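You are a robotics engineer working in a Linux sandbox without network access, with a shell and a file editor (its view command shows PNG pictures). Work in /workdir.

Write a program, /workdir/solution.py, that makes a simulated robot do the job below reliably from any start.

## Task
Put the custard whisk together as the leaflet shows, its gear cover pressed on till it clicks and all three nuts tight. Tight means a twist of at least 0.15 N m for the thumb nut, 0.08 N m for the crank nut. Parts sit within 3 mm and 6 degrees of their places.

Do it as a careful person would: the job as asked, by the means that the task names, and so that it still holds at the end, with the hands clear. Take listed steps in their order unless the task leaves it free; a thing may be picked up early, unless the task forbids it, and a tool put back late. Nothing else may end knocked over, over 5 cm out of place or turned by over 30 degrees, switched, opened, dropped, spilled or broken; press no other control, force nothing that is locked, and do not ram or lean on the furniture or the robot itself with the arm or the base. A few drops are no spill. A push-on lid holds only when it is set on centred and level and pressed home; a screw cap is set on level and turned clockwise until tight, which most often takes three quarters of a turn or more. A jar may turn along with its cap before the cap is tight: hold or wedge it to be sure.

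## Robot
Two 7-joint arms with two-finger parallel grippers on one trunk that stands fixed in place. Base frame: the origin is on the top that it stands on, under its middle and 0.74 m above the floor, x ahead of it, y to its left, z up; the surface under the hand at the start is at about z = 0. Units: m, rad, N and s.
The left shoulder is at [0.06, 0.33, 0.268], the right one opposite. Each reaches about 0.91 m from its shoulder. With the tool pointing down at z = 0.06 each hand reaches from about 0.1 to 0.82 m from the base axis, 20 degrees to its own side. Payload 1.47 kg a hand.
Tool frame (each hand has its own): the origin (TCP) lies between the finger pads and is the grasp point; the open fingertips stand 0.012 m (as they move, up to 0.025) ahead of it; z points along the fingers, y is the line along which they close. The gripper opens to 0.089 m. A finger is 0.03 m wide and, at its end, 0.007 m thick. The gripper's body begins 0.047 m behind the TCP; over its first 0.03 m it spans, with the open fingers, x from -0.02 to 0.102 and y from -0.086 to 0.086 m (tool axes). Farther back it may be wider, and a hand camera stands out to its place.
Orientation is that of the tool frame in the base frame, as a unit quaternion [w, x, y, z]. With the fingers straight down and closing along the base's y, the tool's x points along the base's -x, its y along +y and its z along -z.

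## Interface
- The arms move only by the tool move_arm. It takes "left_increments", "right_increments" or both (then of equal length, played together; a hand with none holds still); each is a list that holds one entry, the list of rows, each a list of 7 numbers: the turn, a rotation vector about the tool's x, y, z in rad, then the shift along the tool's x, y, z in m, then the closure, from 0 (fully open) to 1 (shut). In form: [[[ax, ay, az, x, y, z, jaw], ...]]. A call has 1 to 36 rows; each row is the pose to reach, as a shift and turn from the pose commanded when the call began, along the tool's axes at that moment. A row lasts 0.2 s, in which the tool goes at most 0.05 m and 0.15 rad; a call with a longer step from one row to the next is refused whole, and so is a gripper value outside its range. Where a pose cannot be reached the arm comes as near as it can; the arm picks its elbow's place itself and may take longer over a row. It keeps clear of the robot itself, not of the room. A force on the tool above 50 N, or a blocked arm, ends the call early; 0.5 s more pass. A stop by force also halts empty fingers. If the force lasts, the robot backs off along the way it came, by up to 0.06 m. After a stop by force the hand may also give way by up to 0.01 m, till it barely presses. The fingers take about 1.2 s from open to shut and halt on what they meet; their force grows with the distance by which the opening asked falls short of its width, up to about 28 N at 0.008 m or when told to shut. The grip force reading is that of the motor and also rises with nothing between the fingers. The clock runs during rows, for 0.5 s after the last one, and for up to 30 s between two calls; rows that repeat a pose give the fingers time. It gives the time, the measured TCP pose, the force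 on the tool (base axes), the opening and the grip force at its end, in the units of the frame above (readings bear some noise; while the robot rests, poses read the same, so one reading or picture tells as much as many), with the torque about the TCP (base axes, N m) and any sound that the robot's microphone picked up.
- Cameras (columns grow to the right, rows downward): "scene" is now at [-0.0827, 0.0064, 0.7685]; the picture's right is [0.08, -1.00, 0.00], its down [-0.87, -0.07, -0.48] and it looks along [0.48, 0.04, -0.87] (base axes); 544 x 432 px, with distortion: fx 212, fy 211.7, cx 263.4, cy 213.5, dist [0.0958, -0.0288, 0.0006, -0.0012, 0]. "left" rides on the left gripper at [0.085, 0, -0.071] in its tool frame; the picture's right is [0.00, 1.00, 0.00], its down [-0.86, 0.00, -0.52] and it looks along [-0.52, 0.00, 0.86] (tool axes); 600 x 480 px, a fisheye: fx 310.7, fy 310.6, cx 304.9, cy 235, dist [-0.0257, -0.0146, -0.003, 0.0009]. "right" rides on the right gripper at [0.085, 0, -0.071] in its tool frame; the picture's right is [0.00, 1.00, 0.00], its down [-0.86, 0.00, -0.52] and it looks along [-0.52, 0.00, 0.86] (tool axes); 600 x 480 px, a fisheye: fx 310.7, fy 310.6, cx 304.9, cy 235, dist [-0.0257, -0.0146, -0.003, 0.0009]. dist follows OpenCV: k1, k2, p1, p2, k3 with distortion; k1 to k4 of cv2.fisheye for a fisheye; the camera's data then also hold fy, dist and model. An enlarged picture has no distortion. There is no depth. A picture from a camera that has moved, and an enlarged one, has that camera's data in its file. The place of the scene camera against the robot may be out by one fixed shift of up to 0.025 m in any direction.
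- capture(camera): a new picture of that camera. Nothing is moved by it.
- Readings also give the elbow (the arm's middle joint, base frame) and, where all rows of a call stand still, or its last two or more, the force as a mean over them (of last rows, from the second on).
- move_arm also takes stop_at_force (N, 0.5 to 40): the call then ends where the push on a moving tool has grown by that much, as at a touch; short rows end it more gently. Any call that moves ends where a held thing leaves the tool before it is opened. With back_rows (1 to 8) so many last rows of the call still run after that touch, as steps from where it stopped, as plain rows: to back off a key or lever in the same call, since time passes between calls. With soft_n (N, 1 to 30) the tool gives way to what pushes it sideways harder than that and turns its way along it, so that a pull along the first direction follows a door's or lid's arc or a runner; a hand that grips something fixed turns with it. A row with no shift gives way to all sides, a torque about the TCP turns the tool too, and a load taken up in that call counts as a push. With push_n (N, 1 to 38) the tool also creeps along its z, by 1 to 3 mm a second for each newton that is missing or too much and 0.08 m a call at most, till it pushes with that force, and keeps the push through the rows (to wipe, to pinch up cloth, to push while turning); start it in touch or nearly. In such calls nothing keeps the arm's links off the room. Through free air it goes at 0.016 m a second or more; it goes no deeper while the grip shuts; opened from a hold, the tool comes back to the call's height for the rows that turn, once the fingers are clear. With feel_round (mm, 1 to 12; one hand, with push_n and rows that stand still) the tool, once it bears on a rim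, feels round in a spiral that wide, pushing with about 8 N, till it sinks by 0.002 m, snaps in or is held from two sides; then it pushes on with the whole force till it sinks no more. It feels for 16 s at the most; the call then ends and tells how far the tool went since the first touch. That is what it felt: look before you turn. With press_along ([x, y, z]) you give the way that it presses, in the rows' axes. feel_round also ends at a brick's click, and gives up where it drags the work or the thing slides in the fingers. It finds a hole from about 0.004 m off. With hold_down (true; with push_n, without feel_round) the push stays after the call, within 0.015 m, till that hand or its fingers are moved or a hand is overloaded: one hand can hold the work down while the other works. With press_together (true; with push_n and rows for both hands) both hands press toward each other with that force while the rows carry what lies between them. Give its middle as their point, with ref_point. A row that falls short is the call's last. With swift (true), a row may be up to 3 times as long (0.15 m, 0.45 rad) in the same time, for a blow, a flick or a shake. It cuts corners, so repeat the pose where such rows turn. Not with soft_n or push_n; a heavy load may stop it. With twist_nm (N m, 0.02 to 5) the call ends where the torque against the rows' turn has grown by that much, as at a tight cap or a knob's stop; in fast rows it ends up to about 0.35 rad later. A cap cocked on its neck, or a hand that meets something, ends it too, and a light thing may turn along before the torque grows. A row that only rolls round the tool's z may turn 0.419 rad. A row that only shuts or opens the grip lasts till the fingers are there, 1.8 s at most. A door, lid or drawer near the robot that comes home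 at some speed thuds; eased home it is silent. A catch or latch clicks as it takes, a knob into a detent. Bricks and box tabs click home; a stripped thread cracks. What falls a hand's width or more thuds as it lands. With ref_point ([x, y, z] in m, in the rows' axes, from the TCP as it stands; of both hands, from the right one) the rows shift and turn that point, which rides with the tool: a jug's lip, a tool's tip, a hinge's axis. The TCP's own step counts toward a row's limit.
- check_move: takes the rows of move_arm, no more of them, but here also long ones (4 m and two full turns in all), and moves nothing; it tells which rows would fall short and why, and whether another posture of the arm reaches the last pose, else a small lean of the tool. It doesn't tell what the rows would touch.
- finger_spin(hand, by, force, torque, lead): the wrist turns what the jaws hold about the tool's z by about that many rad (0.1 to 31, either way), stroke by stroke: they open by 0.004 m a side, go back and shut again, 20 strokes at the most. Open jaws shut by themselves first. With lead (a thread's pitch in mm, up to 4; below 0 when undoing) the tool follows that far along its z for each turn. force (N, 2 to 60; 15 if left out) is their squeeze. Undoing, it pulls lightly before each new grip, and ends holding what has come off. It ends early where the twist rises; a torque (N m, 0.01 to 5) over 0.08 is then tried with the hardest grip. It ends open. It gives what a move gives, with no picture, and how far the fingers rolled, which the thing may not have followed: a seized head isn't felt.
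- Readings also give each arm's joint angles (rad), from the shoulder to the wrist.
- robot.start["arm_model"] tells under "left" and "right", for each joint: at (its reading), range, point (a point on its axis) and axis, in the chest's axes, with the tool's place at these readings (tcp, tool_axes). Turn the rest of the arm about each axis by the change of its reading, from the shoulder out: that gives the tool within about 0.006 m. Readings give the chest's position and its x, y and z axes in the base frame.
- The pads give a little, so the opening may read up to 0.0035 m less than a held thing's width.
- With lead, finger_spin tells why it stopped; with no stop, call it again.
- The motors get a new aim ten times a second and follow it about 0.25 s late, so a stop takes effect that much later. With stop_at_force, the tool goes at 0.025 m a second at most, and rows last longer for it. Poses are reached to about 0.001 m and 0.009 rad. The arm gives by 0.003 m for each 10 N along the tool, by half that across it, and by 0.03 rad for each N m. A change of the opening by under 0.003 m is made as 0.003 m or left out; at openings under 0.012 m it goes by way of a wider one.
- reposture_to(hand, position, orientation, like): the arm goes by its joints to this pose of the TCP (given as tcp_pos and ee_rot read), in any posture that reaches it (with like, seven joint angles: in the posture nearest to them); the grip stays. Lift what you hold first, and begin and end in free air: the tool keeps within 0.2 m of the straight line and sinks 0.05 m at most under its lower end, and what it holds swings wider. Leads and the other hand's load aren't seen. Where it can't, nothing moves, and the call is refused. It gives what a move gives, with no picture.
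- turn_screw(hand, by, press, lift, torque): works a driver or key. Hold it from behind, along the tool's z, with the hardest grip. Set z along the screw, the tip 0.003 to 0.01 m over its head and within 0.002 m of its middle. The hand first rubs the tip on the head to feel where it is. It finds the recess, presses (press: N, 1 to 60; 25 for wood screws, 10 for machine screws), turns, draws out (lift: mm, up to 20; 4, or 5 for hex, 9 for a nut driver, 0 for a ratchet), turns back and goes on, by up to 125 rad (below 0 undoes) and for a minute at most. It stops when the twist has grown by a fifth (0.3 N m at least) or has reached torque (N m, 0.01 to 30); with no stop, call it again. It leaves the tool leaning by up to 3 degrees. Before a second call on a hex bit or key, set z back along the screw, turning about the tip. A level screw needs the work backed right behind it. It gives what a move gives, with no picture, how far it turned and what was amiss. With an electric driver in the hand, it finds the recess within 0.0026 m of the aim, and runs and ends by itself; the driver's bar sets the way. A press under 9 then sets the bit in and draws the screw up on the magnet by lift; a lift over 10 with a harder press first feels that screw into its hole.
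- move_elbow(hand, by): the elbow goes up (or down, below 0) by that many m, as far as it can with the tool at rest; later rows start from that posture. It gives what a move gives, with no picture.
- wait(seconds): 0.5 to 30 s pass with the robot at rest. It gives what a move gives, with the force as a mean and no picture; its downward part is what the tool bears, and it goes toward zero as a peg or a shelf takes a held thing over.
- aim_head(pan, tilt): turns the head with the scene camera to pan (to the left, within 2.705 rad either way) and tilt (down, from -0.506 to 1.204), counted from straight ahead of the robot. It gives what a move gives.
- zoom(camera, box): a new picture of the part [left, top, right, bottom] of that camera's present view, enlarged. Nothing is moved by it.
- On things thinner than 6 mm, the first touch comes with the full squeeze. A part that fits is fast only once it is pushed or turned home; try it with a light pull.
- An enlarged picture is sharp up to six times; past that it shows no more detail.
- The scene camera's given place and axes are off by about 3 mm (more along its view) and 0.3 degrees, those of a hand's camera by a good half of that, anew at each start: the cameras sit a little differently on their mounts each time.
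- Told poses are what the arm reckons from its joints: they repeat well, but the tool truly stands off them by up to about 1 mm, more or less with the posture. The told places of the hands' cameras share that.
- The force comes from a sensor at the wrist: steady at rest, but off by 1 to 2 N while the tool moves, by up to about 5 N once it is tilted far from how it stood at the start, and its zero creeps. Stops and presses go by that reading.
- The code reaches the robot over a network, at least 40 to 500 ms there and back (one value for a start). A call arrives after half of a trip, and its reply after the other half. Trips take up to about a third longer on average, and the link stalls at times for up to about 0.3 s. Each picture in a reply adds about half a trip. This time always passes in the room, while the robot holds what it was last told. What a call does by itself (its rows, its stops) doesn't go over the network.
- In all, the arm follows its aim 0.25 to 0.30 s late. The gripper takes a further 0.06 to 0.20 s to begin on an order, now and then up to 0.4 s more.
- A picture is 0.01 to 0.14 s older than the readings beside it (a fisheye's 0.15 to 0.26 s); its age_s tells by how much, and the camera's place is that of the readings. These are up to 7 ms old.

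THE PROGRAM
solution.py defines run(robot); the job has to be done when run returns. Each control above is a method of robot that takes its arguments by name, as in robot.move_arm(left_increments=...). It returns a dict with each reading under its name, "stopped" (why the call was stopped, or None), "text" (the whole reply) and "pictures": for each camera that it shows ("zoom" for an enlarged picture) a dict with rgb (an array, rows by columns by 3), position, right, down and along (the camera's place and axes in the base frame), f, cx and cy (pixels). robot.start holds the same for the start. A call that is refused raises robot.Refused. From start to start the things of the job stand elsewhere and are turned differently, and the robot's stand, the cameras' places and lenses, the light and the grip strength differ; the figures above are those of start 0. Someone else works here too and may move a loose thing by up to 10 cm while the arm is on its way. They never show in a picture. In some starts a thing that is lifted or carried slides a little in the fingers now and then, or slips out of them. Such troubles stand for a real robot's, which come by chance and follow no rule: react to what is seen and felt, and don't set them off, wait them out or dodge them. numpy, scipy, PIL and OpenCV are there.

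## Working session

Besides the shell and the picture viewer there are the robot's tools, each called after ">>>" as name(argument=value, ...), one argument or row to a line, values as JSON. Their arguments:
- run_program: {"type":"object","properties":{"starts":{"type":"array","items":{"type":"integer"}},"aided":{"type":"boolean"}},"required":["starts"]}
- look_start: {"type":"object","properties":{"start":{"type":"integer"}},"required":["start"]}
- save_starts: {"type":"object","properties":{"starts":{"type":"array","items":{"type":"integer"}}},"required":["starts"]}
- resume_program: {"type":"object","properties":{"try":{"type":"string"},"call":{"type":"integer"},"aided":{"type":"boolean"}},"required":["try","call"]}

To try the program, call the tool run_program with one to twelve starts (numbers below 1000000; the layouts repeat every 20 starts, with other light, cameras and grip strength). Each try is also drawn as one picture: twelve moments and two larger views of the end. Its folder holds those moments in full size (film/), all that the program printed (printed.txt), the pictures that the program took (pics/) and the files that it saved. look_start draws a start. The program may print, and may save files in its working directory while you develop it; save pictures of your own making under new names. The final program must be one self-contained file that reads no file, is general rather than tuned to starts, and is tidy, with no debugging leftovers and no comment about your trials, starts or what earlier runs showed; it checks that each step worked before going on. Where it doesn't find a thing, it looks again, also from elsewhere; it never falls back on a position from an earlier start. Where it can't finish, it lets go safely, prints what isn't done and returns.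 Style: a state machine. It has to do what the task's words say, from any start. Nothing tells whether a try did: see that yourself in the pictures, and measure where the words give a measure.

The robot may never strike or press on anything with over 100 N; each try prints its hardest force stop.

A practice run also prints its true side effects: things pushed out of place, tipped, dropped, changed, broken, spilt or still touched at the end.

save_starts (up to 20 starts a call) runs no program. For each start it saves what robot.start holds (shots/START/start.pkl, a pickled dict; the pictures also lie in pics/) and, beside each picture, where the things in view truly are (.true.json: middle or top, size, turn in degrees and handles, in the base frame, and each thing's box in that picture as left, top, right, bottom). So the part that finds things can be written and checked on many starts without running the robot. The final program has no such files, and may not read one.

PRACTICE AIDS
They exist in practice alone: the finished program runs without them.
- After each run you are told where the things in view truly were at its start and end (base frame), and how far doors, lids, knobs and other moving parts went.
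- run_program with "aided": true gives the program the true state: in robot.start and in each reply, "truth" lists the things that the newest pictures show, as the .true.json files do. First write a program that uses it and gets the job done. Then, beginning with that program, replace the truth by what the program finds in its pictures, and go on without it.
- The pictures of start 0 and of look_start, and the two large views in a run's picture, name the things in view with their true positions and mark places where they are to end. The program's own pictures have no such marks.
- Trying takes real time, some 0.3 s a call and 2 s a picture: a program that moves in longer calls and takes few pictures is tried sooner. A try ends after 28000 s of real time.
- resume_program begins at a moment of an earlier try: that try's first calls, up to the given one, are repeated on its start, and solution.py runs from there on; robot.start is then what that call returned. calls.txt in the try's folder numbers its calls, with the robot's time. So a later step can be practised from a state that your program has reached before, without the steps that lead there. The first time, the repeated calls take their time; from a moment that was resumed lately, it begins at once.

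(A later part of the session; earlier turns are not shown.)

```bash
cd /workdir && cat dev/p4_table.py
```

```text
# ---------------------------------------------------------------------------------------------
# What is known of the table, and finding things on it
# ---------------------------------------------------------------------------------------------

CELL = 3 * MM
GRID = np.dstack([*np.meshgrid(np.arange(-0.06, 0.75, CELL), np.arange(-0.66, 0.72, CELL), indexing="ij"), np.zeros((270, 460))])
LEVEL = ((30 * MM, 30 * MM, 0.7 * MM), (0.2 * DEG, 0.2 * DEG, 10 * DEG))


@dataclass(eq=False)
class Thing:
    kind: str
    pose: np.ndarray
    score: float = 1.0
    seat: np.ndarray = None
    looks: list = field(default_factory=list)

    @property
    def shape(self):
        return SHAPES[self.kind]

    @property
    def middle(self):
        return apply(self.pose, self.shape.middle)

    @property
    def corners(self):
        return apply(self.pose, self.shape.corners)


def mosaic(views, tint, height, hiders=()):
    """A tint over the grid at some height, as the mean of the views, and where any view shows the grid."""
    total, weight = np.zeros((2, *GRID.shape[:2]), np.float32)
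    for view in views:
        pixels, depth = view.project(GRID + EZ * height)
        pixels = np.where(depth[..., None] > 0.01, pixels, -9).astype(np.float32)
        free = 1 - cv2.dilate(view.silhouette([*view.blockers, *hiders]), np.ones((9, 9))).astype(np.float32)
        seen = cv2.remap(free, pixels, None, cv2.INTER_NEAREST)
        seen *= (unit(view.eye - GRID)[..., 2] ** 8).astype(np.float32)
        total += seen * cv2.remap(view.tint(tint), pixels, None, cv2.INTER_LINEAR)
        weight += seen
    return total / (weight + 1e-9), weight > 0


def sweep(layers, yaws):
    """Level poses, best first, at which outlines (mm) cover the most of their evidence maps."""
    reach = int(max(np.abs(outline).max() for _, outlines in layers for outline, _ in outlines) * 1.42 * MM / CELL) + 1
    best, best_yaw = np.full(GRID.shape[:2], -np.inf), np.zeros(GRID.shape[:2])
    for yaw in yaws:
        score = 0
        for evidence, outlines in layers:
            kernel = np.zeros((2 * reach + 1,) * 2, np.float32)
            for outline, weight in outlines:
                cv2.fillConvexPoly(kernel, (apply(spin(yaw), outline)[:, 1::-1] * MM / CELL + reach + 0.5).astype(np.int32), weight)
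            score = score + cv2.filter2D(evidence, -1, kernel, borderType=cv2.BORDER_CONSTANT)
        best_yaw[score > best] = yaw
        best = np.maximum(best, score)
    return [shift(GRID[cell]) @ spin(best_yaw[cell]) for cell in peaks(best, 0.12, 0)]


def peaks(score, apart, least):
    """The cells that top all within some distance, the highest first; a faint slope settles ties."""
    score = score + np.linspace(-1e-4, 0, score.size).reshape(score.shape)
    size = 2 * int(apart / CELL) + 1
    cells = np.argwhere((score > least) & (score >= cv2.dilate(score, np.ones((size, size)))))
    return sorted(map(tuple, cells), key=lambda cell: -score[cell])


def matches(kind, site, floor, view, slack, keep):
    """The poses near a site, lying on that floor, whose edges best match the view."""
    shape = SHAPES[kind]
    cell = max(shape.radius / 42, 0.6 * MM)
    span = int(slack / cell)
    size = 2 * (int(1.25 * shape.radius / cell) + span + 2)
    local = view.aimed(site, size / 2 * cell, size)
    tensor = cv2.GaussianBlur(local.tensor(0.7), (0, 0), 0.6)
    strengths = [np.maximum(edge_strength(tensor, np.cos(a), np.sin(a)), 0) for a in np.arange(12) * np.pi / 12]
    clear = [cv2.GaussianBlur(cv2.dilate(s / (s + 0.03), np.ones((3, 3))), (0, 0), 0.8) for s in strengths]
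    windows = np.lib.stride_tricks.sliding_window_view(np.float32(clear), (2 * span + 1,) * 2, (1, 2))
    found = []
    for rest in KINDS[kind].rests:
        height = floor - apply(rest, shape.corners - shape.middle)[:, 2].min()
        middle = local.on_plane(local.centre, height)
        points, tangents, weights = shape.template(unit(view.eye - middle) @ rest[:3, :3])
        pixels, normals, _ = edge_normals(local, middle + apply(rest, points), apply(rest, tangents))
        columns, rows = np.clip(np.rint(pixels).astype(int) - span, 0, size - 2 * span - 1).T
        bins = np.rint(np.arctan2(normals[:, 1], normals[:, 0]) * 12 / np.pi).astype(int) % 12
        score = np.tensordot(np.float32(weights), windows[bins, rows, columns], 1)
        row, column = np.unravel_index(score.argmax(), score.shape)
        middle = local.on_plane(local.centre + [column - span, row - span], height)
        found.append((score.max(), shift(middle) @ rest @ shift(-shape.middle)))
    chosen = []
    for _, pose in sorted(found, key=lambda item: -item[0]):
        if all(angle_between(pose[:3, 2], other[:3, 2]) > 12 * DEG
               or norm(apply(pose, shape.middle) - apply(other, shape.middle)) > 6 * MM for other in chosen):
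            chosen.append(pose)
        if len(chosen) == keep:
            break
    return chosen


def tint_share(kind, pose, view):
    """How well the colours inside a part's outline suit it, from 0 to 1."""
    shape = SHAPES[kind]
    pixels = view.project(apply(pose, shape.core))[0]
    columns, rows = pixels[view.sees(apply(pose, shape.core))].astype(int).T
    if len(rows) == 0:
        return 0.0
    if kind == "beater":
        return 1 - float(np.mean(view.tint("red")[rows, columns]))
    return float(view.tint("ivory" if kind == "small gear" else KINDS[kind].tint)[rows, columns].mean())


class Table:
    def __init__(self, arms):
        self.things = [Thing("arm base", shift(arm.kinematics.shoulder * [1, 1, 0])) for arm in arms]
        self.things.append(Thing("mast", np.eye(4)))
        self.gone = []

    def forget(self, thing):
        """A thing is not there after all; what looks like it at that place is to be doubted."""
        self.things.remove(thing)
        self.gone.append(thing)

    def all(self, *kinds):
        return [thing for thing in self.things if thing.kind in kinds]

    def but(self, one):
        return [thing for thing in self.things if thing is not one]

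    def loose(self, *kinds):
        return [thing for thing in self.all(*kinds) if thing.seat is None]

    def hiders(self, *but):
        return [(thing.shape, thing.pose) for thing in self.things
                if thing not in but and thing.kind not in ("board", "block", "wall")]

    @property
    def jar(self):
        return self.all("jar")[0]

    @property
    def fitted(self):
        return [thing for thing in self.things if thing.seat is not None]

    def move_jar(self, pose):
        self.jar.pose = pose
        for thing in self.fitted:
            thing.pose = pose @ thing.seat

    def whisk(self):
        """The jar and what is mounted on it, as one shape."""
        return joined([(self.jar.shape, np.eye(4)), *((thing.shape, thing.seat) for thing in self.fitted
                                                      if thing.kind in ("bridge", "thumb nut", "cover"))])

    def levelled(self, kind, pose):
        """The pose made exactly level, if the part lies flat as nearly as can be seen."""
        shape = SHAPES[kind]
        up = EZ * np.sign(pose[2, 2])
        if angle_between(pose[:3, 2], up) * np.ptp(shape.corners[:, :2], axis=0).max() > 2.5 * MM:
            return pose
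        middle = apply(pose, shape.middle)
        return shift(middle) @ turn(swing(pose[:3, 2], up)) @ shift(-middle) @ pose

    def floor(self, point):
        """The height of the table or board under a point."""
        boards = [board for board in self.all("board", "block") if (np.abs(
            apply(inverse(board.pose), point) - board.shape.middle) < board.shape.corners.max(0))[:2].all()]
        return max([board.corners[:, 2].max() for board in boards], default=0.0)

    def find_fixtures(self, views):
        if not self.all("leaflet"):
            self.find_leaflet(views)
        self.find_jar(views)
        if not self.all("block"):
            self.things = [thing for thing in self.things if thing.kind != "board"]
            self.find_boards(views)

    def best_level(self, kind, shape, poses, views, reach, least):
        """The best fit of a shape that stands level, from any of these poses."""
        views = [view.behind(self.hiders(*self.all(kind), *self.fitted)) for view in views]
        fits = [fit_edges(shape, pose, facing(views, shape, pose, 3), reach, LEVEL, play=MM) for pose in poses]
        fit = max(fits, key=lambda fit: fit.score, default=None)
        if fit is None or fit.score < least:
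            raise Trouble(f"the {kind} is not to be seen")
        note(kind, fit)  # DEV
        return fit.pose

    def add_level(self, kind, poses, views, reach, least):
        self.things.append(Thing(kind, self.best_level(kind, SHAPES[kind], poses, views, reach, least)))
        return self.things[-1]

    def find_leaflet(self, views):
        """By its two red drawings of the finished whisk, and the print above them."""
        layers = []
        for height, y0, y1 in ((42, -176, -72), (58, -27, 71)):
            x = height / np.tan(62 * DEG)
            layers.append((mosaic(views, "red", height * MM, self.hiders())[0],
                           [(rectangle(x - 24, x + 24, y0 - 20, y1 + 20, 0), -0.5), (rectangle(x - 9, x + 9, y0, y1, 0), 1)]))
        layers.append((mosaic(views, "busy", 0.115, self.hiders())[0], [(rectangle(50, 72, -200, 200, 0), 0.25)]))
        poses = [pose @ spin(yaw * DEG) for pose in sweep(layers, np.arange(-12, 13, 2) * DEG)[:2] for yaw in (-2, 2)]
        leaflet = self.add_level("leaflet", poses, views, 10 * MM, 0.12)
        self.things.append(Thing("wall", shift(EX * (leaflet.pose[0, 3] + 0.2))))

    def find_jar(self, views):
        """By its red rim and lugs, and the bridge once that is on."""
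        red, _ = mosaic(views, "red", LUG_TOP * MM, self.hiders(*self.all("jar"), *self.fitted))
        outlines = [(circle(112, 0), -0.3), (rectangle(-102, 102, -14, 14, 0), 1), (circle(71, 0), 1), (circle(60, 0), -0.5)]
        outlines += [(rectangle(-105, 105, -29, 29, 0), 1) for thing in self.fitted if thing.kind == "bridge"]
        poses = sweep([(red, outlines)], np.arange(0, 180, 5) * DEG)[:2]
        if not self.all("jar"):
            self.add_level("jar", poses, views, 8 * MM, 0.15)
            return
        before = yaw_of(self.jar.pose)
        poses = [placed(spin(before + wrap(yaw_of(pose) - before, np.pi)), pose[:3, 3]) for pose in poses]
        self.move_jar(self.best_level("jar", self.whisk(), [self.jar.pose, *poses], views, 8 * MM, 0.15))

    def find_boards(self, views):
        wood, seen = mosaic(views, "wood", 10 * MM, self.hiders())
        outlines = [(rectangle(-135, 135, -150, 150, 0), -1), (rectangle(-120, 120, -135, 135, 0), 1)]
        poses = sweep([(wood - 0.3 * seen, outlines)], np.arange(-90, 90, 3) * DEG)
        boards = [self.add_level("board", poses[k:k + 1], views, 8 * MM, 0.1) for k in (0, 1)]
        self.add_level("block", [board.pose @ spin(yaw) @ shift([-0.05, 0.06, 0.01]) for board in boards
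                                 for yaw in (0, np.pi)], views, 3 * MM, 0.05)

    def measure(self, kind, pose, views, reach, *but):
        """A loose part's fit in the views, scored by its edges and its colour."""
        shape = SHAPES[kind]
        views = facing([view.behind(self.hiders(*but)) for view in views], shape, pose, 2)
        sure_of_depth = len(views) > 1 or norm(views[0].eye - pose[:3, 3]) < 0.3
        fit = fit_edges(shape, pose, views, reach, ((6 * MM, 6 * MM, 6 * MM if sure_of_depth else MM), 15 * DEG),
                        play=0.7 * MM, most=400)
        fit.scores *= min(1.0, 0.3 + 1.1 * max(tint_share(kind, fit.pose, view) for view in views))
        fit.scores *= min(1.0, max(share_seen(shape, fit.pose, view) for view in views) / 0.7)
        fit.scores *= 1.0 if apply(fit.pose, shape.corners)[:, 2].min() > -9 * MM else 0.5
        return fit

    def identify(self, kind, site, views, tries, *but):
        """Fits of a part of this kind near a site, however it lies; the best comes first."""
        shape = SHAPES[kind]
        view = facing([view.behind(self.hiders(*but)) for view in views], shape, shift(site - shape.middle), 1)[0]
        poses = matches(kind, site, min(self.floor(site), 10 * MM), view, KINDS[kind].slack, tries)
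        fits = [self.measure(kind, pose, views, 2.5 * MM + shape.radius / 20, *but) for pose in poses]
        return sorted(fits, key=lambda fit: -fit.support)

    def examine(self, thing, view):
        """The best fit of a part in a picture from close by; middling fits are jolted, lest they be stuck."""
        def refined(pose):
            return self.measure(kind, self.measure(kind, pose, [view], 3 * MM, thing).pose, [view], 1.2 * MM, thing)

        kind, middle, chance = thing.kind, shift(thing.shape.middle), np.random.default_rng(0)
        found = self.identify(kind, thing.middle, [view], 40 if "nut" in kind else 16, thing)[:5]
        fits = [refined(thing.pose), max((refined(fit.pose) for fit in found), key=lambda fit: fit.support)]
        for k in (0, 1) * (30 if kind == "beater" else 6):
            if not 0.6 * KINDS[kind].sure < max(fit.score for fit in fits) < KINDS[kind].sure + 0.1:
                break
            jolt = shift(chance.normal(0, 2 * MM, 3)) @ turn(chance.normal(0, (5 * DEG, 5 * DEG, 25 * DEG)))
            fits[k] = max(fits[k], refined(fits[k].pose @ middle @ jolt @ inverse(middle)), key=lambda fit: fit.score)
        return max(fits, key=lambda fit: fit.support)

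    def find(self, kind, views, least=0.1, near=None):
        """Looks for the missing parts of a kind, everywhere or near a point, and adds those that it finds."""
        traits = KINDS[kind]
        missing = traits.count - len(self.all(kind))
        if not missing:
            return
        height = 25 * MM if kind in ("beater", "crank", "cover") else 18 * MM
        evidence, _ = mosaic(views, traits.tint, height, self.hiders())
        x, y = self.all("leaflet")[0].pose[:2, 3]
        evidence[(GRID[..., 0] > x + 0.2) | (np.abs(GRID[..., 1] - y) > 0.6)] = 0
        if near is not None:
            evidence[np.linalg.norm((GRID - near)[..., :2], axis=2) > 0.16 + SHAPES[kind].radius] = 0
        evidence = cv2.GaussianBlur(evidence, (0, 0), traits.spread / CELL)
        cells = peaks(evidence, 1.5 * traits.spread, 0.04)[:missing + (4 if traits.tint == "busy" else 2)]
        fits = [self.identify(kind, GRID[cell] + EZ * height, views, 4)[0] for cell in cells]
        for fit in fits:
            fit.scores *= 0.7 ** sum(thing.kind == kind and norm(apply(fit.pose, thing.shape.middle) - thing.middle) < 25 * MM
                                     for thing in self.gone)
        for fit in sorted(fits, key=lambda fit: -fit.score):
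            thing = Thing(kind, fit.pose, fit.score)
            note(kind, fit)  # DEV
            if fit.score > least and len(self.all(kind)) < traits.count and all(
                    norm(thing.middle - other.middle) > 20 * MM for other in self.all(kind)):
                self.things.append(thing)


def keyed(kind, pose, view, turns, play=0.3 * MM):
    """The fit of a part's square or hexagon, from whichever of these turns (degrees) suits the view best."""
    return max((fit_edges(KEYS[kind], pose @ spin(angle * DEG), [view], 3 * play, (play, (0.1 * DEG, 0.1 * DEG, 3 * DEG)),
                          pose[:3, :3], most=200) for angle in turns), key=lambda fit: fit.score)


def phased(kind, pose, view):
    """A gear looks the same turned by a tooth, but for its key: the pose turned so that this fits too."""
    pitch = {"small gear": 30, "large gear": 20}.get(kind)
    if pitch is None:
        return pose
    turned = rotvec_of(inverse(pose) @ keyed(kind, pose, view, (0, pitch, -pitch)).pose)[2]
    return pose @ spin(round(turned / DEG / pitch) * pitch * DEG)


def held_fit(kind, tool, grip, width, view):
    """A held part's fit, tried from places to which it may have slid (mm), swung or rolled (degrees) from a grip.

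    A beater shows little of its place along the line of sight, so it must fit much better to count as moved."""
    if kind == "beater":
        moves = [np.zeros(4), *np.diag([4, 5, 2, 25]), *np.diag([-4, -5, -2, -25])]
        loose, doubt, enough = ((2 * MM, 0.5 * MM, 0.2 * MM), (1.2 * DEG, 0.25 * DEG, 8 * DEG)), 30, 0.5
    else:
        moves = itertools.product((0, 5, -5), (0, 5, -5, 10), (0, 12, -12), (0,))
        loose, doubt, enough = ((3 * MM, 0.5 * MM, 2 * MM), (0.7 * DEG, 4 * DEG, 2 * DEG)), 4, KINDS[kind].sure
    lean = np.arctan2(grip[0, 2], grip[2, 2]) if kind == "beater" else 0.0
    pads, found = tool @ shift(EZ * (tip_reach(width) - 8 * MM)) @ turn(EY * lean), []
    for x, z, pitch, roll in moves:
        pose = pads @ shift([x * MM, 0, z * MM]) @ turn(EY * pitch * DEG) @ inverse(pads) @ tool @ grip @ spin(roll * DEG)
        for reach in (4 * MM, 1.2 * MM):
            fit = fit_edges(SHAPES[kind], pose, [view], reach, loose, pads[:3, :3], least=0.1)
            pose = fit.pose
        found.append((fit.score - doubt * norm((pose - tool @ grip)[:3, 3]), fit))
        if found[0][0] > enough:
            break
    return max(found, key=lambda item: item[0])[1]


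def share_seen(shape, pose, view):
    return float(view.sees(apply(pose, shape.points[::max(1, len(shape.points) // 40)])).mean())


def facing(views, shape, pose, count):
    """The views that show a thing best."""
    merits = [share_seen(shape, pose, view) ** 2 / norm(apply(pose, shape.middle) - view.eye) for view in views]
    order = np.argsort(merits)[::-1][:count]
    return [views[k] for k in order if merits[k] >= 0.25 * merits[order[0]]]


def note(*a): pass  # DEV
```

```bash
cd /workdir && cat dev/p5_plan.py
```

```text
# ---------------------------------------------------------------------------------------------
# Room for the hand, and ways through it
# ---------------------------------------------------------------------------------------------

FLOOR_GAP = 2 * MM


def clearance(things, pose, opening, load=None, floor=True):
    """How near the hand, and points that ride with it, come to the table and these things (up to 30 mm)."""
    opening = round(opening / MM)
    boxes = hand_boxes(opening) * MM
    points = apply(pose, hand_points(opening) if load is None else np.vstack([hand_points(opening), load]))
    least = min(30 * MM, points[:, 2].min()) if floor else 30 * MM
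    for thing in things:
        shape, local = thing.shape, inverse(thing.pose)
        if norm(thing.middle - pose[:3, 3] + 0.08 * pose[:3, 2]) > shape.radius + 0.24:
            continue
        skin = apply(inverse(pose) @ thing.pose, shape.skin)
        skin = skin[(np.abs(skin - [0.03, 0, -0.11]) < [0.11, 0.115, 0.17]).all(1), None]
        if len(skin):
            beyond = np.maximum(boxes[:, ::2] - skin, skin - boxes[:, 1::2])
            least = min(least, (np.linalg.norm(np.maximum(beyond, 0), axis=2) + np.minimum(beyond.max(2), 0)).min())
        near = points[np.linalg.norm(points - thing.middle, axis=1) < shape.radius + 20 * MM]
        if len(near):
            least = min(least, shape.distance(apply(local, near)))
    return float(least)


def forearm(arm, joints):
    """Points along the arm from its elbow to its wrist, which is the last but one."""
    points = arm.kinematics.chain(joints)[1]
    return np.vstack([np.linspace(points[3], points[5], 5), (points[5] + points[6]) / 2])


def arm_clearance(things, spine):
    """How near the wrist and forearm come to the table and the tall things on it."""
    least = spine[:, 2].min()
    for thing in things:
        if thing.kind in ("leaflet", "wall", "jar", "beater"):
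            least = min(least, thing.shape.distance(apply(inverse(thing.pose), spine)))
    return least - 0.06


def crowding(arm, pose, spine):
    """How far the hand and the forearm come into the room that the robot keeps round its arms' bases and its mast."""
    hand, base = apply(pose, hand_points(60))[:, :2], arm.kinematics.shoulder[:2]
    posts = ((base, 0.075, 0), (base * [1, -1], 0.135, 0.21), ((-0.05, 0), 0.06, 0.17))
    return sum(max(0.0, for_hand - np.linalg.norm(hand - post, axis=1).min(),
                   for_arm - np.linalg.norm(spine[:, :2] - post, axis=1).min()) for post, for_hand, for_arm in posts)


def strain(things, arm, pose):
    """How awkward a pose is for the arm; infinite where it cannot take it."""
    if any(np.divide(gap_between(pose, other), (60 * MM, 20 * DEG)).max() < 1 for other in arm.refused):
        return np.inf
    joints = arm.kinematics.posture(pose)
    margin = arm.kinematics.margin(joints)
    if margin < 0.07:
        return np.inf
    spine = forearm(arm, joints)
    reach = norm(spine[-2] - arm.kinematics.shoulder)
    if reach > 0.635 or arm_clearance(things, spine) < 10 * MM:
        return np.inf
    return 0.12 / margin + 0.15 / max(abs(joints[5]), 0.05) + 30 * max(0.0, reach - 0.56) + 70 * crowding(arm, pose, spine)


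def backed(pose, distance):
    return pose @ shift(-EZ * distance)


def raised(pose, height):
    return shift(EZ * height) @ pose


def ways(arm, goal):
    """Paths to the goal: direct if it is close by, else over the top, rolling the wrist either way round."""
    start, shoulder = arm.pose, arm.kinematics.shoulder
    if norm((goal - start)[:2, 3]) < 0.09 and gap_between(start, goal)[1] < 50 * DEG:
        yield glide(start, goal, 0.03)
    points = np.vstack([hand_points(30), arm.burden])
    for floor, inward in ((0.125, 0), (0.18, 0), (0.23, 0), (0.16, 0.4)):
        first, last = (raised(pose, max(0.0, floor - apply(pose, points)[:, 2].min())) for pose in (start, goal))
        hub = shoulder + 0.3 * unit(((first + last)[:3, 3] / 2 - shoulder) * [1, 1, 0])
        hub[2] = max(first[2, 3], last[2, 3])
        first = shift(inward * (hub - first[:3, 3])) @ first
        for roll in (0, 3.8, -3.8):
            for middle in (glide(first, last, roll=roll), glide(first, last, roll=roll, round_about=shoulder),
                           glide(first, placed(first, hub)) + glide(placed(first, hub), placed(last, hub), roll=roll)
                           + glide(placed(last, hub), last)):
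                yield glide(start, first, 0.03) + middle + glide(last, goal, 0.03)


def tightness(things, arm, path):
    """How far the arm is likely to come near its limits along a path, in sum; infinite if it would meet something."""
    joints, total = arm.kinematics.posture(arm.pose), 0.0
    joints = arm.joints if joints is None else np.r_[joints[:6], arm.joints[6] + wrap(joints[6] - arm.joints[6])]
    for pose in path[::-2][::-1]:
        moved = arm.kinematics.follow(pose, joints, 6)
        if moved is None:
            total += 1.0
            continue
        joints, spine = moved, forearm(arm, moved)
        if arm_clearance(things, spine) < 0:
            return np.inf
        total += max(0.0, 0.12 - arm.kinematics.margin(joints))
    return total


def clear_ways(table, arm, goal):
    """Paths to a pose that are clear for the hand and its load; those that may be too tight for the arm come last."""
    things, load, opening = table.but(arm.load), arm.burden, max(arm.opening, arm.asked)
    least = min(15 * MM, *(clearance(things, pose, opening, load) - 2 * MM for pose in (arm.pose, goal)))
    doubtful = []
    for path in ways(arm, goal):
        if all(clearance(things, pose, opening, load) > least for pose in path):
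            tight = tightness(things, arm, path)
            if tight == 0:
                yield path
            elif tight < np.inf:
                doubtful.append((tight, path))
    yield from (path for _, path in sorted(doubtful, key=lambda item: item[0])[:10])


def route(table, arm, goal, then=()):
    """The first clear path to a pose from which the arm can go on through some more; or None."""
    arm.hopeless = False
    for path in clear_ways(table, arm, goal):
        if arm.reaches(path, then):
            return path + [goal]
        if arm.hopeless:
            break
    return None


def unwinding(things, arm):
    """Tracks of the joints to their natural posture that have room all round, the straightest first."""
    def room(joints):
        pose, spine = arm.kinematics.chain(joints)[0], forearm(arm, joints)
        return min(clearance(things, pose, WIDEST, arm.burden), arm_clearance(things, spine),
                   25 * MM - crowding(arm, pose, spine), 25 * MM + arm.kinematics.margin(joints))

    natural, chance = np.array([-0.7, -0.7, 0, 2.7, 0, 1.1, 0]), np.random.default_rng(0)
    least = room(arm.joints) - 3 * MM
    for spread in np.linspace(0, 1, 150):
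        shares = np.linspace(0, 1, 30)[1:, None]
        track = arm.joints + (natural - arm.joints) * shares + spread * chance.normal(size=7) * np.sin(np.pi * shares)
        if all(room(joints) > least for joints in track):
            yield track


def unwind(table, arm):
    """Takes an arm whose elbow has sunk, or whose wrist has turned over, back to its natural posture."""
    arm.feel(raised(arm.pose, max(0.0, 0.22 - arm.place[2])), 15, 10 * MM)
    for track in itertools.islice(unwinding(table.but(arm.load), arm), 3):
        with suppress(arm.robot.Refused):
            for joints in track[::-4][::-1]:
                arm.take_posture(joints)
            return


def travel(table, arm, goal, then=()):
    """Takes the hand to a pose from which it can go on through some more."""
    path = route(table, arm, goal, then)
    if path is None and not arm.hopeless and max(abs(arm.joints[2]), abs(arm.joints[4])) > 1.0:
        unwind(table, arm)
        path = route(table, arm, goal, then)
    if path is None:
        arm.refused.append(goal)
        raise OutOfReach(f"the {arm.side} arm has no clear way")
    if len(path) < 7 and goal[2, 3] < arm.place[2]:
        arm.follow(path, stop_at_force=10)
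    else:
        arm.follow(path)


# ---------------------------------------------------------------------------------------------
# Choosing how to take hold of a part
# ---------------------------------------------------------------------------------------------

@dataclass(eq=False)
class Pinch:
    """Where the pads may close on a part: they touch it along a line, a width apart, or up to some play less (mm).

    yaws: the sides (degrees) from which to come, if not from any. fits: the leans at which it serves for mounting."""
    line: np.ndarray
    width: float
    yaws: range = None
    fits: tuple = (0,)
    play: float = 4.5


def stretch(low, high, x=0.0):
    return np.linspace([x, 0, low], [x, 0, high], 12) * MM


ACROSS = range(0, 360, 180)
PINCHES = {
    "beater": [Pinch(stretch(73, 92), 7.9, fits=range(0, 71, 10)), Pinch(stretch(1, 14), 7.9, fits=())],
    "bridge": [Pinch(stretch(19, 46), 8, range(0, 360, 30)), Pinch(stretch(1.5, 10), 58, ACROSS)],
    "thumb nut": [Pinch(stretch(4.5, 18), 24.7)],
    "crank nut": [Pinch(stretch(4.5, 16), 22.7)],
    "small gear": [Pinch(stretch(2, 11), 33.2, range(0, 360, 30))],
    "large gear": [Pinch(stretch(23.5, 34), 14, range(0, 360, 60)), Pinch(stretch(2, 11), 48.4, range(0, 360, 20), ())],
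    "cover": [Pinch(stretch(7, 25), 58, ACROSS)],
    "crank": [Pinch(stretch(2, 12), 24.2, ACROSS), Pinch(stretch(18, 36, 54), 20.8, range(0, 360, 90), ()),
              Pinch(stretch(1, 7, 28), 12.6, ACROSS, ())],
}


@dataclass
class Grasp:
    """pose: the tool's in the part's frame before the fingers shut. grip: the part's in the tool's frame after."""
    pinch: Pinch
    aim: np.ndarray
    skew: float
    pose: np.ndarray
    grip: np.ndarray
    opening: float
    cost: float

    @property
    def width(self):
        return self.pinch.width * MM


STANDOFF, RETREAT, RELEASE = 40 * MM, 60 * MM, 9 * MM
UPRIGHT, ON_SIDE, AS_IT_IS = (0.0,), (np.pi / 2, -np.pi / 2), ()
# From what tilt (degrees) a part that is let go is sure to fall flat.
RIGHTS_ITSELF = {"beater": 0, "crank": 24, "small gear": 40, "large gear": 40}


def aims(thing, fitting):
    """Cost, pinch, tool's pose on the line of contact, and skew for each way to come at a part as it lies.

    With a skew, a thin shaft turns into line on the table as the fingers shut."""
    up = thing.pose[2, :3]
    for pinch in PINCHES[thing.kind]:
        yaws = np.radians(pinch.yaws) if pinch.yaws else np.arctan2(up[1], up[0]) + np.arange(24) * 15 * DEG
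        pitches = {sign * pitch for pitch in (pinch.fits if fitting else range(0, 181, 10)) for sign in (1, -1)}
        skews = (0, 12 * DEG, -12 * DEG) if abs(up[2]) < 0.6 and pinch.width < 10 else (0,)
        for yaw, pitch in itertools.product(yaws, np.radians(sorted(pitches))):
            aim = tool_pose(pinch.line.mean(0), yaw, pitch)
            lean, slope = angle_between(up, -aim[:3, 2]), abs(np.arcsin(up @ aim[:3, 1]))
            if lean < 52 * DEG and slope < (8 * DEG if pitch and pinch.yaws is None else 30 * DEG):
                cost = lean + 2 * slope + PINCHES[thing.kind].index(pinch)
                yield from ((cost + 6 * abs(skew), pinch, aim, skew) for skew in skews)
                yield from ((cost + 1.2, pinch, aim @ shift(EX * side * 7 * MM), 0) for side in (1, -1))


def bulk_aims(thing):
    """The same for a hold round the part's bulk, from any side; that serves only to move it."""
    skin = apply(thing.pose, thing.shape.skin)
    for yaw, pitch in itertools.product(np.radians(range(0, 360, 15)), np.radians([0, 20, -20, 40, -40])):
        tool = tool_pose(skin.mean(0), yaw, pitch)
        x, y, z = apply(inverse(tool), skin).T
        between = y[(np.abs(x) < 15 * MM) & (z < 5 * MM)]
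        width = np.ptp(between) / MM
        if width < 68:
            tool = tool @ shift(EY * (between.min() + between.max()) / 2)
            line = apply(inverse(thing.pose), tool[:3, 3] + stretch(-5, 5))
            yield 1 + abs(pitch) + width / 30, Pinch(line, width, ACROSS, (), width - 3), inverse(thing.pose) @ tool, 0


def room_beside(things, pose, opening):
    """How near the hand comes to anything but the table and the boards on its way in to a grasp."""
    standing = [thing for thing in things if thing.kind != "board"]
    return min(clearance(standing, backed(pose, back), opening, floor=False) for back in (0, STANDOFF / 2, STANDOFF))


def roomy_grasp(others, thing, pinch, aim, skew):
    """The grasp that goes as deep and opens as wide as there is room for, or None."""
    width, line = pinch.width * MM, pinch.line
    skewed = shift(aim[:3, 3]) @ turn(thing.pose[2, :3] * skew) @ shift(-aim[:3, 3])
    along = np.abs((line[-1] - line[0]) @ aim[:3, :3])
    deepest = along[2] / 2 + 5 * MM * unit(along)[0]
    for depth in np.arange(deepest, -4 * MM, -MM):
        held = backed(aim, tip_reach(width) - depth)
        x, _, z = apply(inverse(held), line).T
        contact = np.mean((np.abs(x) < 13 * MM) & (z < tip_reach(width) - 1.5 * MM))
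        pose = thing.pose @ skewed @ held
        if contact < 0.45:
            return None
        if clearance(others, pose, width) > FLOOR_GAP:
            break
    for spare in (18 * MM, 12 * MM, 7 * MM):
        beside = room_beside(others, pose, width + spare)
        if beside > 2.5 * MM and clearance([*others, thing], pose, width + spare) > 0.8 * MM:
            cost = 1.5 * (1 - contact) + 30 * (18 * MM - spare) + 4 * MM / beside
            return Grasp(pinch, aim, skew, skewed @ held, inverse(held), width + spare, cost)
    return None


def refitted(table, thing, grasp, before):
    """The grasp made to suit a part that was thought to lie as before; on a round place, its roll is not followed."""
    roll = 0.0 if grasp.pinch.yaws else rotvec_of(inverse(before) @ thing.pose)[2]
    return roomy_grasp(table.but(thing), thing, grasp.pinch, spin(-roll) @ grasp.aim, grasp.skew)


def best_pick(table, arms, thing, candidates, sequel):
    """The arm and grasp that best take a part, counting sequel(arm, grasp), the cost of what follows."""
    others = table.but(thing)
    options = []
    for (cost, pinch, aim, skew), arm in itertools.product(candidates, arms):
        pose = thing.pose @ aim
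        outward = (pose[:3, 3] - arm.kinematics.shoulder) * [1, 1, 0]
        if norm(outward) < 0.68:
            cost += 2 * norm(outward) + 0.15 * angle_between(outward, pose[:3, 0])
            options.append((cost, arm, pinch, aim, skew))
    found, sequels = [], {}
    for cost, arm, pinch, aim, skew in sorted(options, key=lambda option: option[0])[:1200]:
        grasp = roomy_grasp(others, thing, pinch, aim, skew)
        if grasp:
            cost += grasp.cost + max(strain(others, arm, backed(thing.pose @ grasp.pose, back)) for back in (0, STANDOFF))
        if grasp and cost < np.inf:
            key = arm, grasp.grip[:3, 0 if pinch.yaws else 2:].round(4).tobytes()
            if key not in sequels:
                sequels[key] = sequel(arm, grasp)
            if sequels[key] < np.inf:
                found.append((cost + sequels[key], arm, grasp))
        if len(found) == 12 or found and len(sequels) >= 10:
            break
    return min(found, key=lambda option: option[0])[1:] if found else None


def free_spots(table, thing, arm):
    """Flat places to put a part down, with the most room round them first."""
    others = [other for other in table.but(thing) if other.kind not in ("board", "wall")]
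    shunned = [pose[:3, 3] for pose in arm.refused]
    outline = cKDTree(np.vstack([apply(other.pose, other.shape.skin) for other in others] + shunned)[:, :2])
    far, middle = table.all("leaflet")[0].pose[:2, 3]
    spots = []
    for x, y in itertools.product(np.arange(0.14, far + 0.05, 0.02), middle + np.arange(-0.5, 0.5, 0.02)):
        spot = np.array([x, y, 0.0])
        room = outline.query(spot[:2])[0] - thing.shape.radius
        distance = norm((spot - arm.kinematics.shoulder)[:2])
        if room > 15 * MM and 0.25 < distance < 0.56 and norm(spot[:2] - table.jar.pose[:2, 3]) > 0.1 and (
                x < far or abs(y - middle) > 0.22):
            floors = {table.floor(spot + point) for point in circle(thing.shape.radius + 8 * MM, 0, 8)}
            if len(floors) == 1:
                spots.append((min(room, 0.09) - 0.08 * norm(spot - thing.middle), spot + EZ * floors.pop()))
    chosen = []
    for _, spot in sorted(spots, key=lambda item: -item[0]):
        if len(chosen) < 5 and all(norm(spot - other) > 0.07 for other in chosen):
            chosen.append(spot)
    return chosen


def better_tilts(thing):
    """How a part had best be put down: upright, or on its side if it cannot be turned so far."""
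    if thing.kind not in ("beater", "thumb nut", "crank nut"):
        return [UPRIGHT]
    far_over = tilt_of(thing.pose) > (45 if thing.kind == "beater" else 125) * DEG
    return [ON_SIDE, UPRIGHT] if far_over else [UPRIGHT, ON_SIDE]


def attitudes(thing, grip, tilts, rough):
    """Costs and attitudes of the tool from which a held part comes to rest at one of these tilts."""
    axis = grip[:3, 2]
    if tilts == AS_IT_IS:
        yield 0.0, placed(thing.pose @ inverse(grip), np.zeros(3))
    shorts = np.radians(range(0, RIGHTS_ITSELF.get(thing.kind, 16) * (2 if rough else 1) + 1, 8))
    for tilt, short in itertools.product(tilts, shorts):
        pitch = wrap(np.arctan2(-axis[0], -axis[2]) + tilt)
        pitch -= np.sign(pitch) * min(short, abs(pitch))
        if abs(pitch) < 67 * DEG and abs(axis[1]) < 0.3:
            yield 1.5 * abs(pitch) + 2 * short, tool_pose(np.zeros(3), 0, pitch)


def put_downs(thing, grip, spot, tilts, rough):
    """Costs and poses of the tool that leave a held part at a spot; if roughly, it may have to fall a little."""
    for cost, level in attitudes(thing, grip, tilts, rough):
        lowest = apply(level @ grip, thing.shape.corners)[:, 2].min()
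        drop = max(0.0, lowest + 0.8 * MM - apply(level, hand_points(25))[:, 2].min())
        if drop < (14 if rough or angle_between(level[:3, 2], -EZ) < 10 * DEG else 4) * MM:
            middle = apply(level @ grip, thing.shape.middle)
            level = shift([-middle[0], -middle[1], drop - lowest]) @ level
            for yaw in np.arange(12) * 30 * DEG:
                yield cost + drop / (5 * MM), shift(spot) @ spin(yaw) @ level


def retake_cost(things, arm, thing, pose):
    """How awkward a part would be to take again: from above, or leaning over its head if it lies."""
    up = pose[:3, 2]
    point, lying = apply(pose, PINCHES[thing.kind][0].line.mean(0)), abs(up[2]) < 0.6
    toward = np.arctan2(up[1], up[0]) if lying else yaw_of(pose)
    tools = [backed(tool_pose(point, toward + yaw, sign * lying * 25 * DEG), 28 * MM) for yaw, sign in ((0, -1), (np.pi, 1))]
    return min(5.0, *(strain(things, arm, tool) + 10 * MM / max(clearance(things, tool, 45 * MM, floor=False), 1e-6)
                      for tool in tools))


def plan_put_down(table, arm, thing, grip, opening, manners, spots):
    """The cost and the tool's pose of the best way to put a part down, in the first of these manners that will do."""
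    others = table.but(thing)
    beside = [other for other in others if other.kind != "board"]
    for (rank, manner), spot in itertools.product(enumerate(manners), spots):
        options = []
        for cost, pose in sorted(put_downs(thing, grip, spot, *manner), key=lambda item: item[0])[:24]:
            room = clearance(beside, raised(pose, 12 * MM), opening, apply(grip, thing.shape.corners))
            if room > 10 * MM and clearance(others, pose, opening) > 0.5 * MM:
                cost += max(strain(others, arm, pose), strain(others, arm, backed(pose, STANDOFF)))
                options.append((cost + 5 * rank + retake_cost(beside, arm, thing, pose @ grip), pose))
        best = min(options, key=lambda item: item[0], default=(np.inf, None))
        if best[0] < np.inf:
            return best
    return np.inf, None
```

```bash
cd /workdir && sed -n 1,340p dev/p6_job.py
```

```text
# ---------------------------------------------------------------------------------------------
# The leaflet's steps, and the state machine that goes through them
# ---------------------------------------------------------------------------------------------

@dataclass(eq=False)
class Step:
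    """A part's seat in the jar's frame and the way to it (mm).

    entry: the height over the seat at which the part meets its peg or socket. gap: the room above that which
    lets the camera see both. period: the turn (degrees) after which it fits again. catch: the height at which
    it rests before it is screwed or pressed home. slack: how far off that height it may seem to be. twist: the
    least that counts as tight (N m). fast: it has been felt to be tight, or heard to click."""
    kind: str
    x: float
    z: float
    entry: float
    gap: float
    period: int
    catch: float = 0.0
    slack: float = 5.0
    twist: float = 0.0
    fast: bool = False
    done: bool = False
    setbacks: float = 0

    def seats(self, base=None):
        base = shift([self.x * MM, 0, self.z * MM]) if base is None else base
        return [base @ spin(yaw * DEG) for yaw in range(0, 360, self.period)]

    @property
    def hover(self):
        return (self.entry + self.gap) * MM


def leaflet_steps():
    return [*(Step("beater", side * SOCKET_X, SOCKET_FLOOR, 18, 6, 15, slack=10) for side in (-1, 1)),
            Step("bridge", 0, LUG_TOP, 31, 6, 180),
            *(Step("thumb nut", side * STUD_X, 91.5, 13.5, 13, 15, catch=7, slack=3.2, twist=0.15) for side in (-1, 1)),
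            *(Step("small gear", side * SOCKET_X, 95.5, 17, 22, 90) for side in (-1, 1)),
            Step("large gear", 0, 95.5, 48.3, 29, 60),
            Step("cover", 0, 91.5, 52.3, 6, 180, catch=3),
            Step("crank", 0, 118.5, 25.3, 14, 180),
            Step("crank nut", 0, 130.5, 13.3, 13, 15, catch=7, slack=3.2, twist=0.08)]


STATIONS = {"left": (0.25, 0.43, 0.60), "right": (-0.12, -0.30, -0.48)}
JAR_LOOSE = ((4 * MM, 4 * MM, MM), (0.15 * DEG, 0.15 * DEG, 2 * DEG))
MOST_SETBACKS = 12
REPLANNED = {"approach": "plan", "align": "carry", "search": "survey", "seek_jar": "recover", "screw": "check"}
CLOSING = {"give_up": "finish", "finish": "report", "report": None}


def station(arm, y, again=0):
    """A pose to look over the table from; each further search looks from elsewhere."""
    x, z, lean = ((0.33, 0.30, -15), (0.40, 0.24, -22), (0.29, 0.26, -5))[again % 3]
    return tool_pose([x, y, z], 90 * DEG if arm.side == "left" else -90 * DEG, lean * DEG)


class Job:
    """Each state is a method that returns the next state's name, or raises Trouble; the closing ones run in order."""

    def __init__(self, robot):
        self.robot = robot
        self.arms = [Arm(robot, side) for side in ("left", "right")]
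        self.table = Table(self.arms)
        self.steps = leaflet_steps()
        self.step, self.arm = self.steps[0], self.arms[0]
        self.thing = self.grasp = self.seat = self.view = None
        self.fitting = self.jar_known = False
        self.surveys = self.searches = self.misses = self.rise = self.clarity = 0

    def run(self):
        state = "survey"
        while state:
            state = self.advance(state)

    def advance(self, state):
        try:
            following = getattr(self, state)()
        except OutOfReach as trouble:
            self.set_back(trouble, 0.5)
            following = REPLANNED.get(state, state)
        except Exception as trouble:
            if not isinstance(trouble, Trouble): import traceback; say("CRASH", traceback.format_exc()[-1500:])  # DEV
            self.set_back(trouble)
            following = "recover"
        if state in CLOSING:
            return CLOSING[state]
        return following if self.step.done or self.step.setbacks <= MOST_SETBACKS else "give_up"

    def set_back(self, why, weight=1.0):
        print(f"{self.step.kind}: {why}")
        self.step.setbacks += weight

    # ----- moving about -----

    def use(self, arm):
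        """Makes this the working arm, with the other one out of its way."""
        for other in self.arms:
            if other is not arm:
                self.park(other)
        self.arm = arm

    def park(self, arm):
        pose = station(arm, STATIONS[arm.side][-1])
        if gap_between(arm.pose, pose)[0] > 20 * MM:
            travel(self.table, arm, pose)

    def viewpoints(self, thing, distance):
        """Cost, arm and tool's pose for each place from which to look at a thing; places used before cost more."""
        things, hiders = self.table.things, self.table.hiders(thing)
        for arm, yaw, pitch in itertools.product(self.arms, np.arange(12) * 30 * DEG, np.radians([10, -20, 35])):
            tool = backed(tool_pose(thing.middle, yaw, pitch), distance)
            if norm((tool[:3, 3] - arm.kinematics.shoulder)[:2]) < 0.68 and clearance(things, tool, WIDEST) > 20 * MM:
                view = View(arm.lens["rgb"], tool @ arm.mount, 200, (300, 240), hiders)
                cost = 5 * (1 - share_seen(thing.shape, thing.pose, view)) + abs(pitch - 10 * DEG)
                cost += 0.25 * gap_between(arm.pose, tool)[1] + 2 * norm(thing.middle - arm.kinematics.shoulder)
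                cost += sum(max(0.0, 2 - 15 * norm(view.eye - eye)) for eye in thing.looks)
                yield cost + strain(things, arm, tool), arm, tool

    def go_to_see(self, thing, distance):
        """Takes a hand to where its camera sees a thing well: from this far, or farther if it is hemmed in."""
        options = [(cost + 30 * farther, arm, tool)
                   for farther in (0, 0.035, 0.08) for cost, arm, tool in self.viewpoints(thing, distance + farther)]
        cost, arm, tool = min(options, key=lambda option: option[0], default=(np.inf, None, None))
        if cost == np.inf:
            raise Trouble("there is no place to look from")
        self.use(arm)
        arm.asked = WIDEST
        travel(self.table, arm, tool)
        thing.looks.append((arm.pose @ arm.mount)[:3, 3])

    def close_up(self, thing, border=14 * MM):
        self.go_to_see(thing, 0.085 + 0.5 * thing.shape.radius)
        return self.arm.picture_of(thing.corners, border)

    def let_go(self):
        arm = self.arm
        arm.load = None
        arm.set_opening(min(self.grasp.width + RELEASE, WIDEST))
        clear = backed(arm.pose, 10 * MM)
        arm.follow(glide(arm.aim, clear, 4 * MM) + glide(clear, backed(clear, RETREAT - 10 * MM), 15 * MM))

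    # ----- finding things -----

    def overview(self, arm, y):
        arm.asked = WIDEST
        travel(self.table, arm, station(arm, y, self.surveys))
        if arm.mount is arm.told_mount:
            arm.calibrate()
        return stitched(arm.picture([75, 30, 320, 275]), arm.picture([290, 30, 535, 275]))

    def survey(self):
        """Looks over the whole table."""
        views = []
        for arm in self.arms:
            if views or self.surveys:
                self.use(arm)
            own = [self.overview(arm, y) for y in STATIONS[arm.side]]
            arm.white = table_colour(own)
            for view in own:
                view.white = arm.white
            views += own
        self.surveys += 1
        self.table.find_fixtures(views)
        self.jar_known = True
        for kind in KINDS:
            self.table.find(kind, views)
        return "choose"

    def choose(self):
        """Takes up the leaflet's next step."""
        steps = [step for step in self.steps if not step.done]
        if not steps:
            return "finish"
        if steps[0] is not self.step:
            self.step, self.searches = steps[0], 0
            for arm in self.arms:
                arm.refused.clear()
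        self.misses = 0
        if self.surveys < 3 and any(len(self.table.all(kind)) < KINDS[kind].count for kind in KINDS):
            return "survey"
        for self.thing in self.table.loose(*KINDS):
            if self.thing.score < 0.3 and self.thing.kind != "large gear" and not self.thing.looks and self.surveys < 4:
                return "verify"
        loose = self.table.loose(self.step.kind)
        if not loose:
            self.set_back("it was not found")
            return "survey"
        self.thing = min(loose, key=lambda thing: len(thing.looks) + tilt_of(thing.pose) / 2 - thing.score)
        return "look"

    def confirm(self):
        """Sees from close by whether the part is there and how it lies; in doubt, from other sides too."""
        thing, sure = self.thing, KINDS[self.thing.kind].sure
        for again in range(3):
            self.view = self.close_up(thing)
            fit = self.table.examine(thing, self.view)
            note("look " + thing.kind, fit, [self.view])  # DEV
            if fit.score < 0.6 * sure:
                break
            moved = norm(apply(fit.pose, thing.shape.middle) - thing.middle)
            agrees = again and moved < 3 * MM and angle_between(fit.pose[:3, 2], thing.pose[:3, 2]) < 8 * DEG
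            thing.pose = phased(thing.kind, self.table.levelled(thing.kind, fit.pose), self.view)
            if agrees or fit.score > sure and moved < 15 * MM:
                return True
        return False

    def verify(self):
        """Makes sure of a doubtful find at once, lest the true part stand in the hands' way unknown."""
        return "choose" if self.confirm() else "search"

    def look(self):
        return "plan" if self.confirm() else "search"

    def search(self):
        """The part is not where it was: looks round that place, before the whole table is gone over again."""
        thing, table = self.thing, self.table
        self.set_back(f"the {thing.kind} is not where it was", 0.5)
        table.forget(thing)
        self.searches += 1
        if self.searches % 2 == 0:
            return "survey"
        place = thing.middle * [1, 1, 0]
        self.go_to_see(Thing("board", shift(place), looks=thing.looks), 0.2)
        view = self.arm.picture_of(place + circle(0.11 + thing.shape.radius, 0, 8))
        table.find(thing.kind, [view], 0.2, place)
        return "choose" if len(table.all(thing.kind)) == KINDS[thing.kind].count else "survey"

    def seek_jar(self):
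        """The jar is not where it was: looks for it from higher up."""
        arm = self.arm
        self.set_back("the jar is not where it was")
        arm.feel(raised(arm.pose, 60 * MM), 15, 10 * MM)
        travel(self.table, arm, placed(arm.pose, [*arm.place[:2], max(arm.place[2], 0.3)]))
        self.table.find_jar([arm.picture_of(apply(self.table.jar.pose, circle(0.2, 0.08, 8)))])
        self.jar_known = True
        return "carry" if arm.load else "check"

    # ----- taking a part -----

    def headroom(self):
        """The height over its seat at which the part is clear of the whole whisk."""
        top = max(thing.corners[:, 2].max() for thing in (self.table.jar, *self.table.fitted))
        return max(self.step.hover + 15 * MM, top + 8 * MM - self.step.z * MM)

    def mountings(self, arm, grip, width, seats):
        """Cost, seat and the least height (m) to which the hand can take it, for each way to mount the held part."""
        others, options = self.table.but(self.thing), []
        for seat in seats:
            tool = self.table.jar.pose @ seat @ inverse(grip)
            low = next((low for low in np.arange(0, 1 if self.step.kind == "cover" else 8, 2) * MM
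                        if clearance(others, raised(tool, low), width + RELEASE) > 0.3 * MM), None)
            room = 0 if low is None else clearance(others, raised(tool, low + 8 * MM), width + RELEASE)
            if room > 2 * MM:
                cost = max(strain(others, arm, pose) for pose in (tool, backed(tool, RETREAT), raised(tool, self.headroom())))
                options.append((cost + (low + 5 * MM) / room + low / MM + angle_between(tool[:3, 2], -EZ), seat, low))
        return [option for option in options if option[0] < np.inf]

    def picks(self):
        """Whether each is for mounting, with the best pick for each purpose in turn, where there is one.

        A part that cannot be mounted as it lies is laid down better, gently or else roughly; at worst, or where
        the arms keep failing to get at it, it is merely moved."""
        def mounting(arm, grasp):
            return min((cost for cost, _, _ in self.mountings(arm, grasp.grip, grasp.width, self.step.seats())), default=np.inf)

        def laying(all_tilts, rough):
            return lambda arm, grasp: plan_put_down(table, arm, thing, grasp.grip, grasp.width + RELEASE,
                                                    [(tilts, rough) for tilts in all_tilts], spots[arm])[0]

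        table, thing = self.table, self.thing
        spots = {arm: free_spots(table, thing, arm) for arm in self.arms}
        purposes = [(aims(thing, True), mounting)] if thing.kind == self.step.kind else []
        purposes += [(aims(thing, False), laying(better_tilts(thing), rough)) for rough in (False, True)]
        baulked = sum(norm(pose[:3, 3] - thing.middle) < 0.12 for arm in self.arms for pose in arm.refused) > 3
        purposes.insert(0 if baulked else 3, ([*aims(thing, False), *bulk_aims(thing)], laying([AS_IT_IS], True)))
        for candidates, sequel in purposes:
            best = best_pick(table, self.arms, thing, candidates, sequel)
            if best:
                yield sequel is mounting, *best

    def plan(self):
        """Chooses how to take the part; if there is no way, a neighbour is to be moved first."""
        thing, wanted = self.thing, self.thing.kind == self.step.kind
        for self.fitting, arm, self.grasp in self.picks():
            self.use(arm)
            say("plan", arm.side, "fitting", self.fitting, "cost %.2f open %.0f" % (self.grasp.cost, self.grasp.opening / MM), "bulk" * int(self.grasp.pinch.play != 4.5), "pitch %.0f" % (np.arctan2(-self.grasp.grip[0, 2], -self.grasp.grip[2, 2]) / DEG), pz(self.thing.pose @ self.grasp.pose))  # DEV
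            return "approach"
        for arm in self.arms:
            arm.refused.clear()
        neighbours = [other for other in self.table.loose(*KINDS) if other is not thing
                      and norm(other.middle - thing.middle) < other.shape.radius + thing.shape.radius + 50 * MM]
        if not wanted or not neighbours or len(thing.looks) < 2:
            raise Trouble(f"the {thing.kind} cannot be taken as it lies")
        self.thing = min(neighbours, key=lambda other: len(other.looks) * 20 * MM + other.shape.distance(apply(inverse(other.pose), thing.corners)))
        self.set_back(f"the {self.thing.kind} is in the way")
        return "look"

    def approach(self):
        """Measures the part once more from just in front of it, and makes the grasp suit that."""
        arm, thing, table = self.arm, self.thing, self.table
        planned = thing.pose @ self.grasp.pose
        arm.asked = self.grasp.opening
        travel(table, arm, backed(planned, STANDOFF), (planned, raised(planned, 45 * MM)))
        view = arm.picture_of(thing.corners)
        fit = table.measure(thing.kind, thing.pose, [view], 3 * MM, thing)
        if fit.score > 0.1:
            fit = table.measure(thing.kind, fit.pose, [view, self.view], 1.2 * MM, thing)
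        note("pick " + thing.kind, fit, [view])  # DEV
        moved = norm(apply(fit.pose, thing.shape.middle) - thing.middle)
        if fit.score < 0.6 * KINDS[thing.kind].sure or moved > 6 * MM:
            self.set_back(f"the {thing.kind} does not lie as it did", 0.5)
            return "look"
        before, thing.pose = thing.pose, table.levelled(thing.kind, fit.pose)
        grasp = refitted(table, thing, self.grasp, before)
        if grasp: say("   moved %.1f mm %.1f deg" % tuple(np.divide(gap_between(planned, thing.pose @ grasp.pose), (MM, DEG))))  # DEV
        if grasp is None or np.divide(gap_between(planned, thing.pose @ grasp.pose), (8 * MM, 12 * DEG)).max() > 1:
            self.set_back("the grasp does not suit it after all", 0.5)
            return "plan"
        self.grasp = grasp
        return "take"

    def take(self):
        """Goes down round the part, shuts the fingers and lifts it. A grasp that is baulked is not tried again."""
        arm, thing, grasp = self.arm, self.thing, self.grasp
        goal = thing.pose @ grasp.pose
        arm.asked = grasp.opening
        arm.settle(backed(goal, 22 * MM), 1.2 * MM)
        arm.feel(goal, 6, 3 * MM)
        if gap_between(arm.pose, goal)[0] < 4 * MM:
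            arm.set_opening(0.0)
        if arm.opening > grasp.width + 2 * MM:
            arm.refused.append(goal)
            raise Trouble("something is in the fingers' way")
        if arm.opening < grasp.width - grasp.pinch.play * MM:
            raise Trouble("the fingers did not close on it")
        arm.load, arm.grip, arm.sounds, self.seat = thing, grasp.grip, "", None
        clear = raised(arm.aim, 20 * MM)
        arm.follow(glide(arm.aim, clear, 5 * MM) + glide(clear, raised(clear, 25 * MM), 15 * MM))
```

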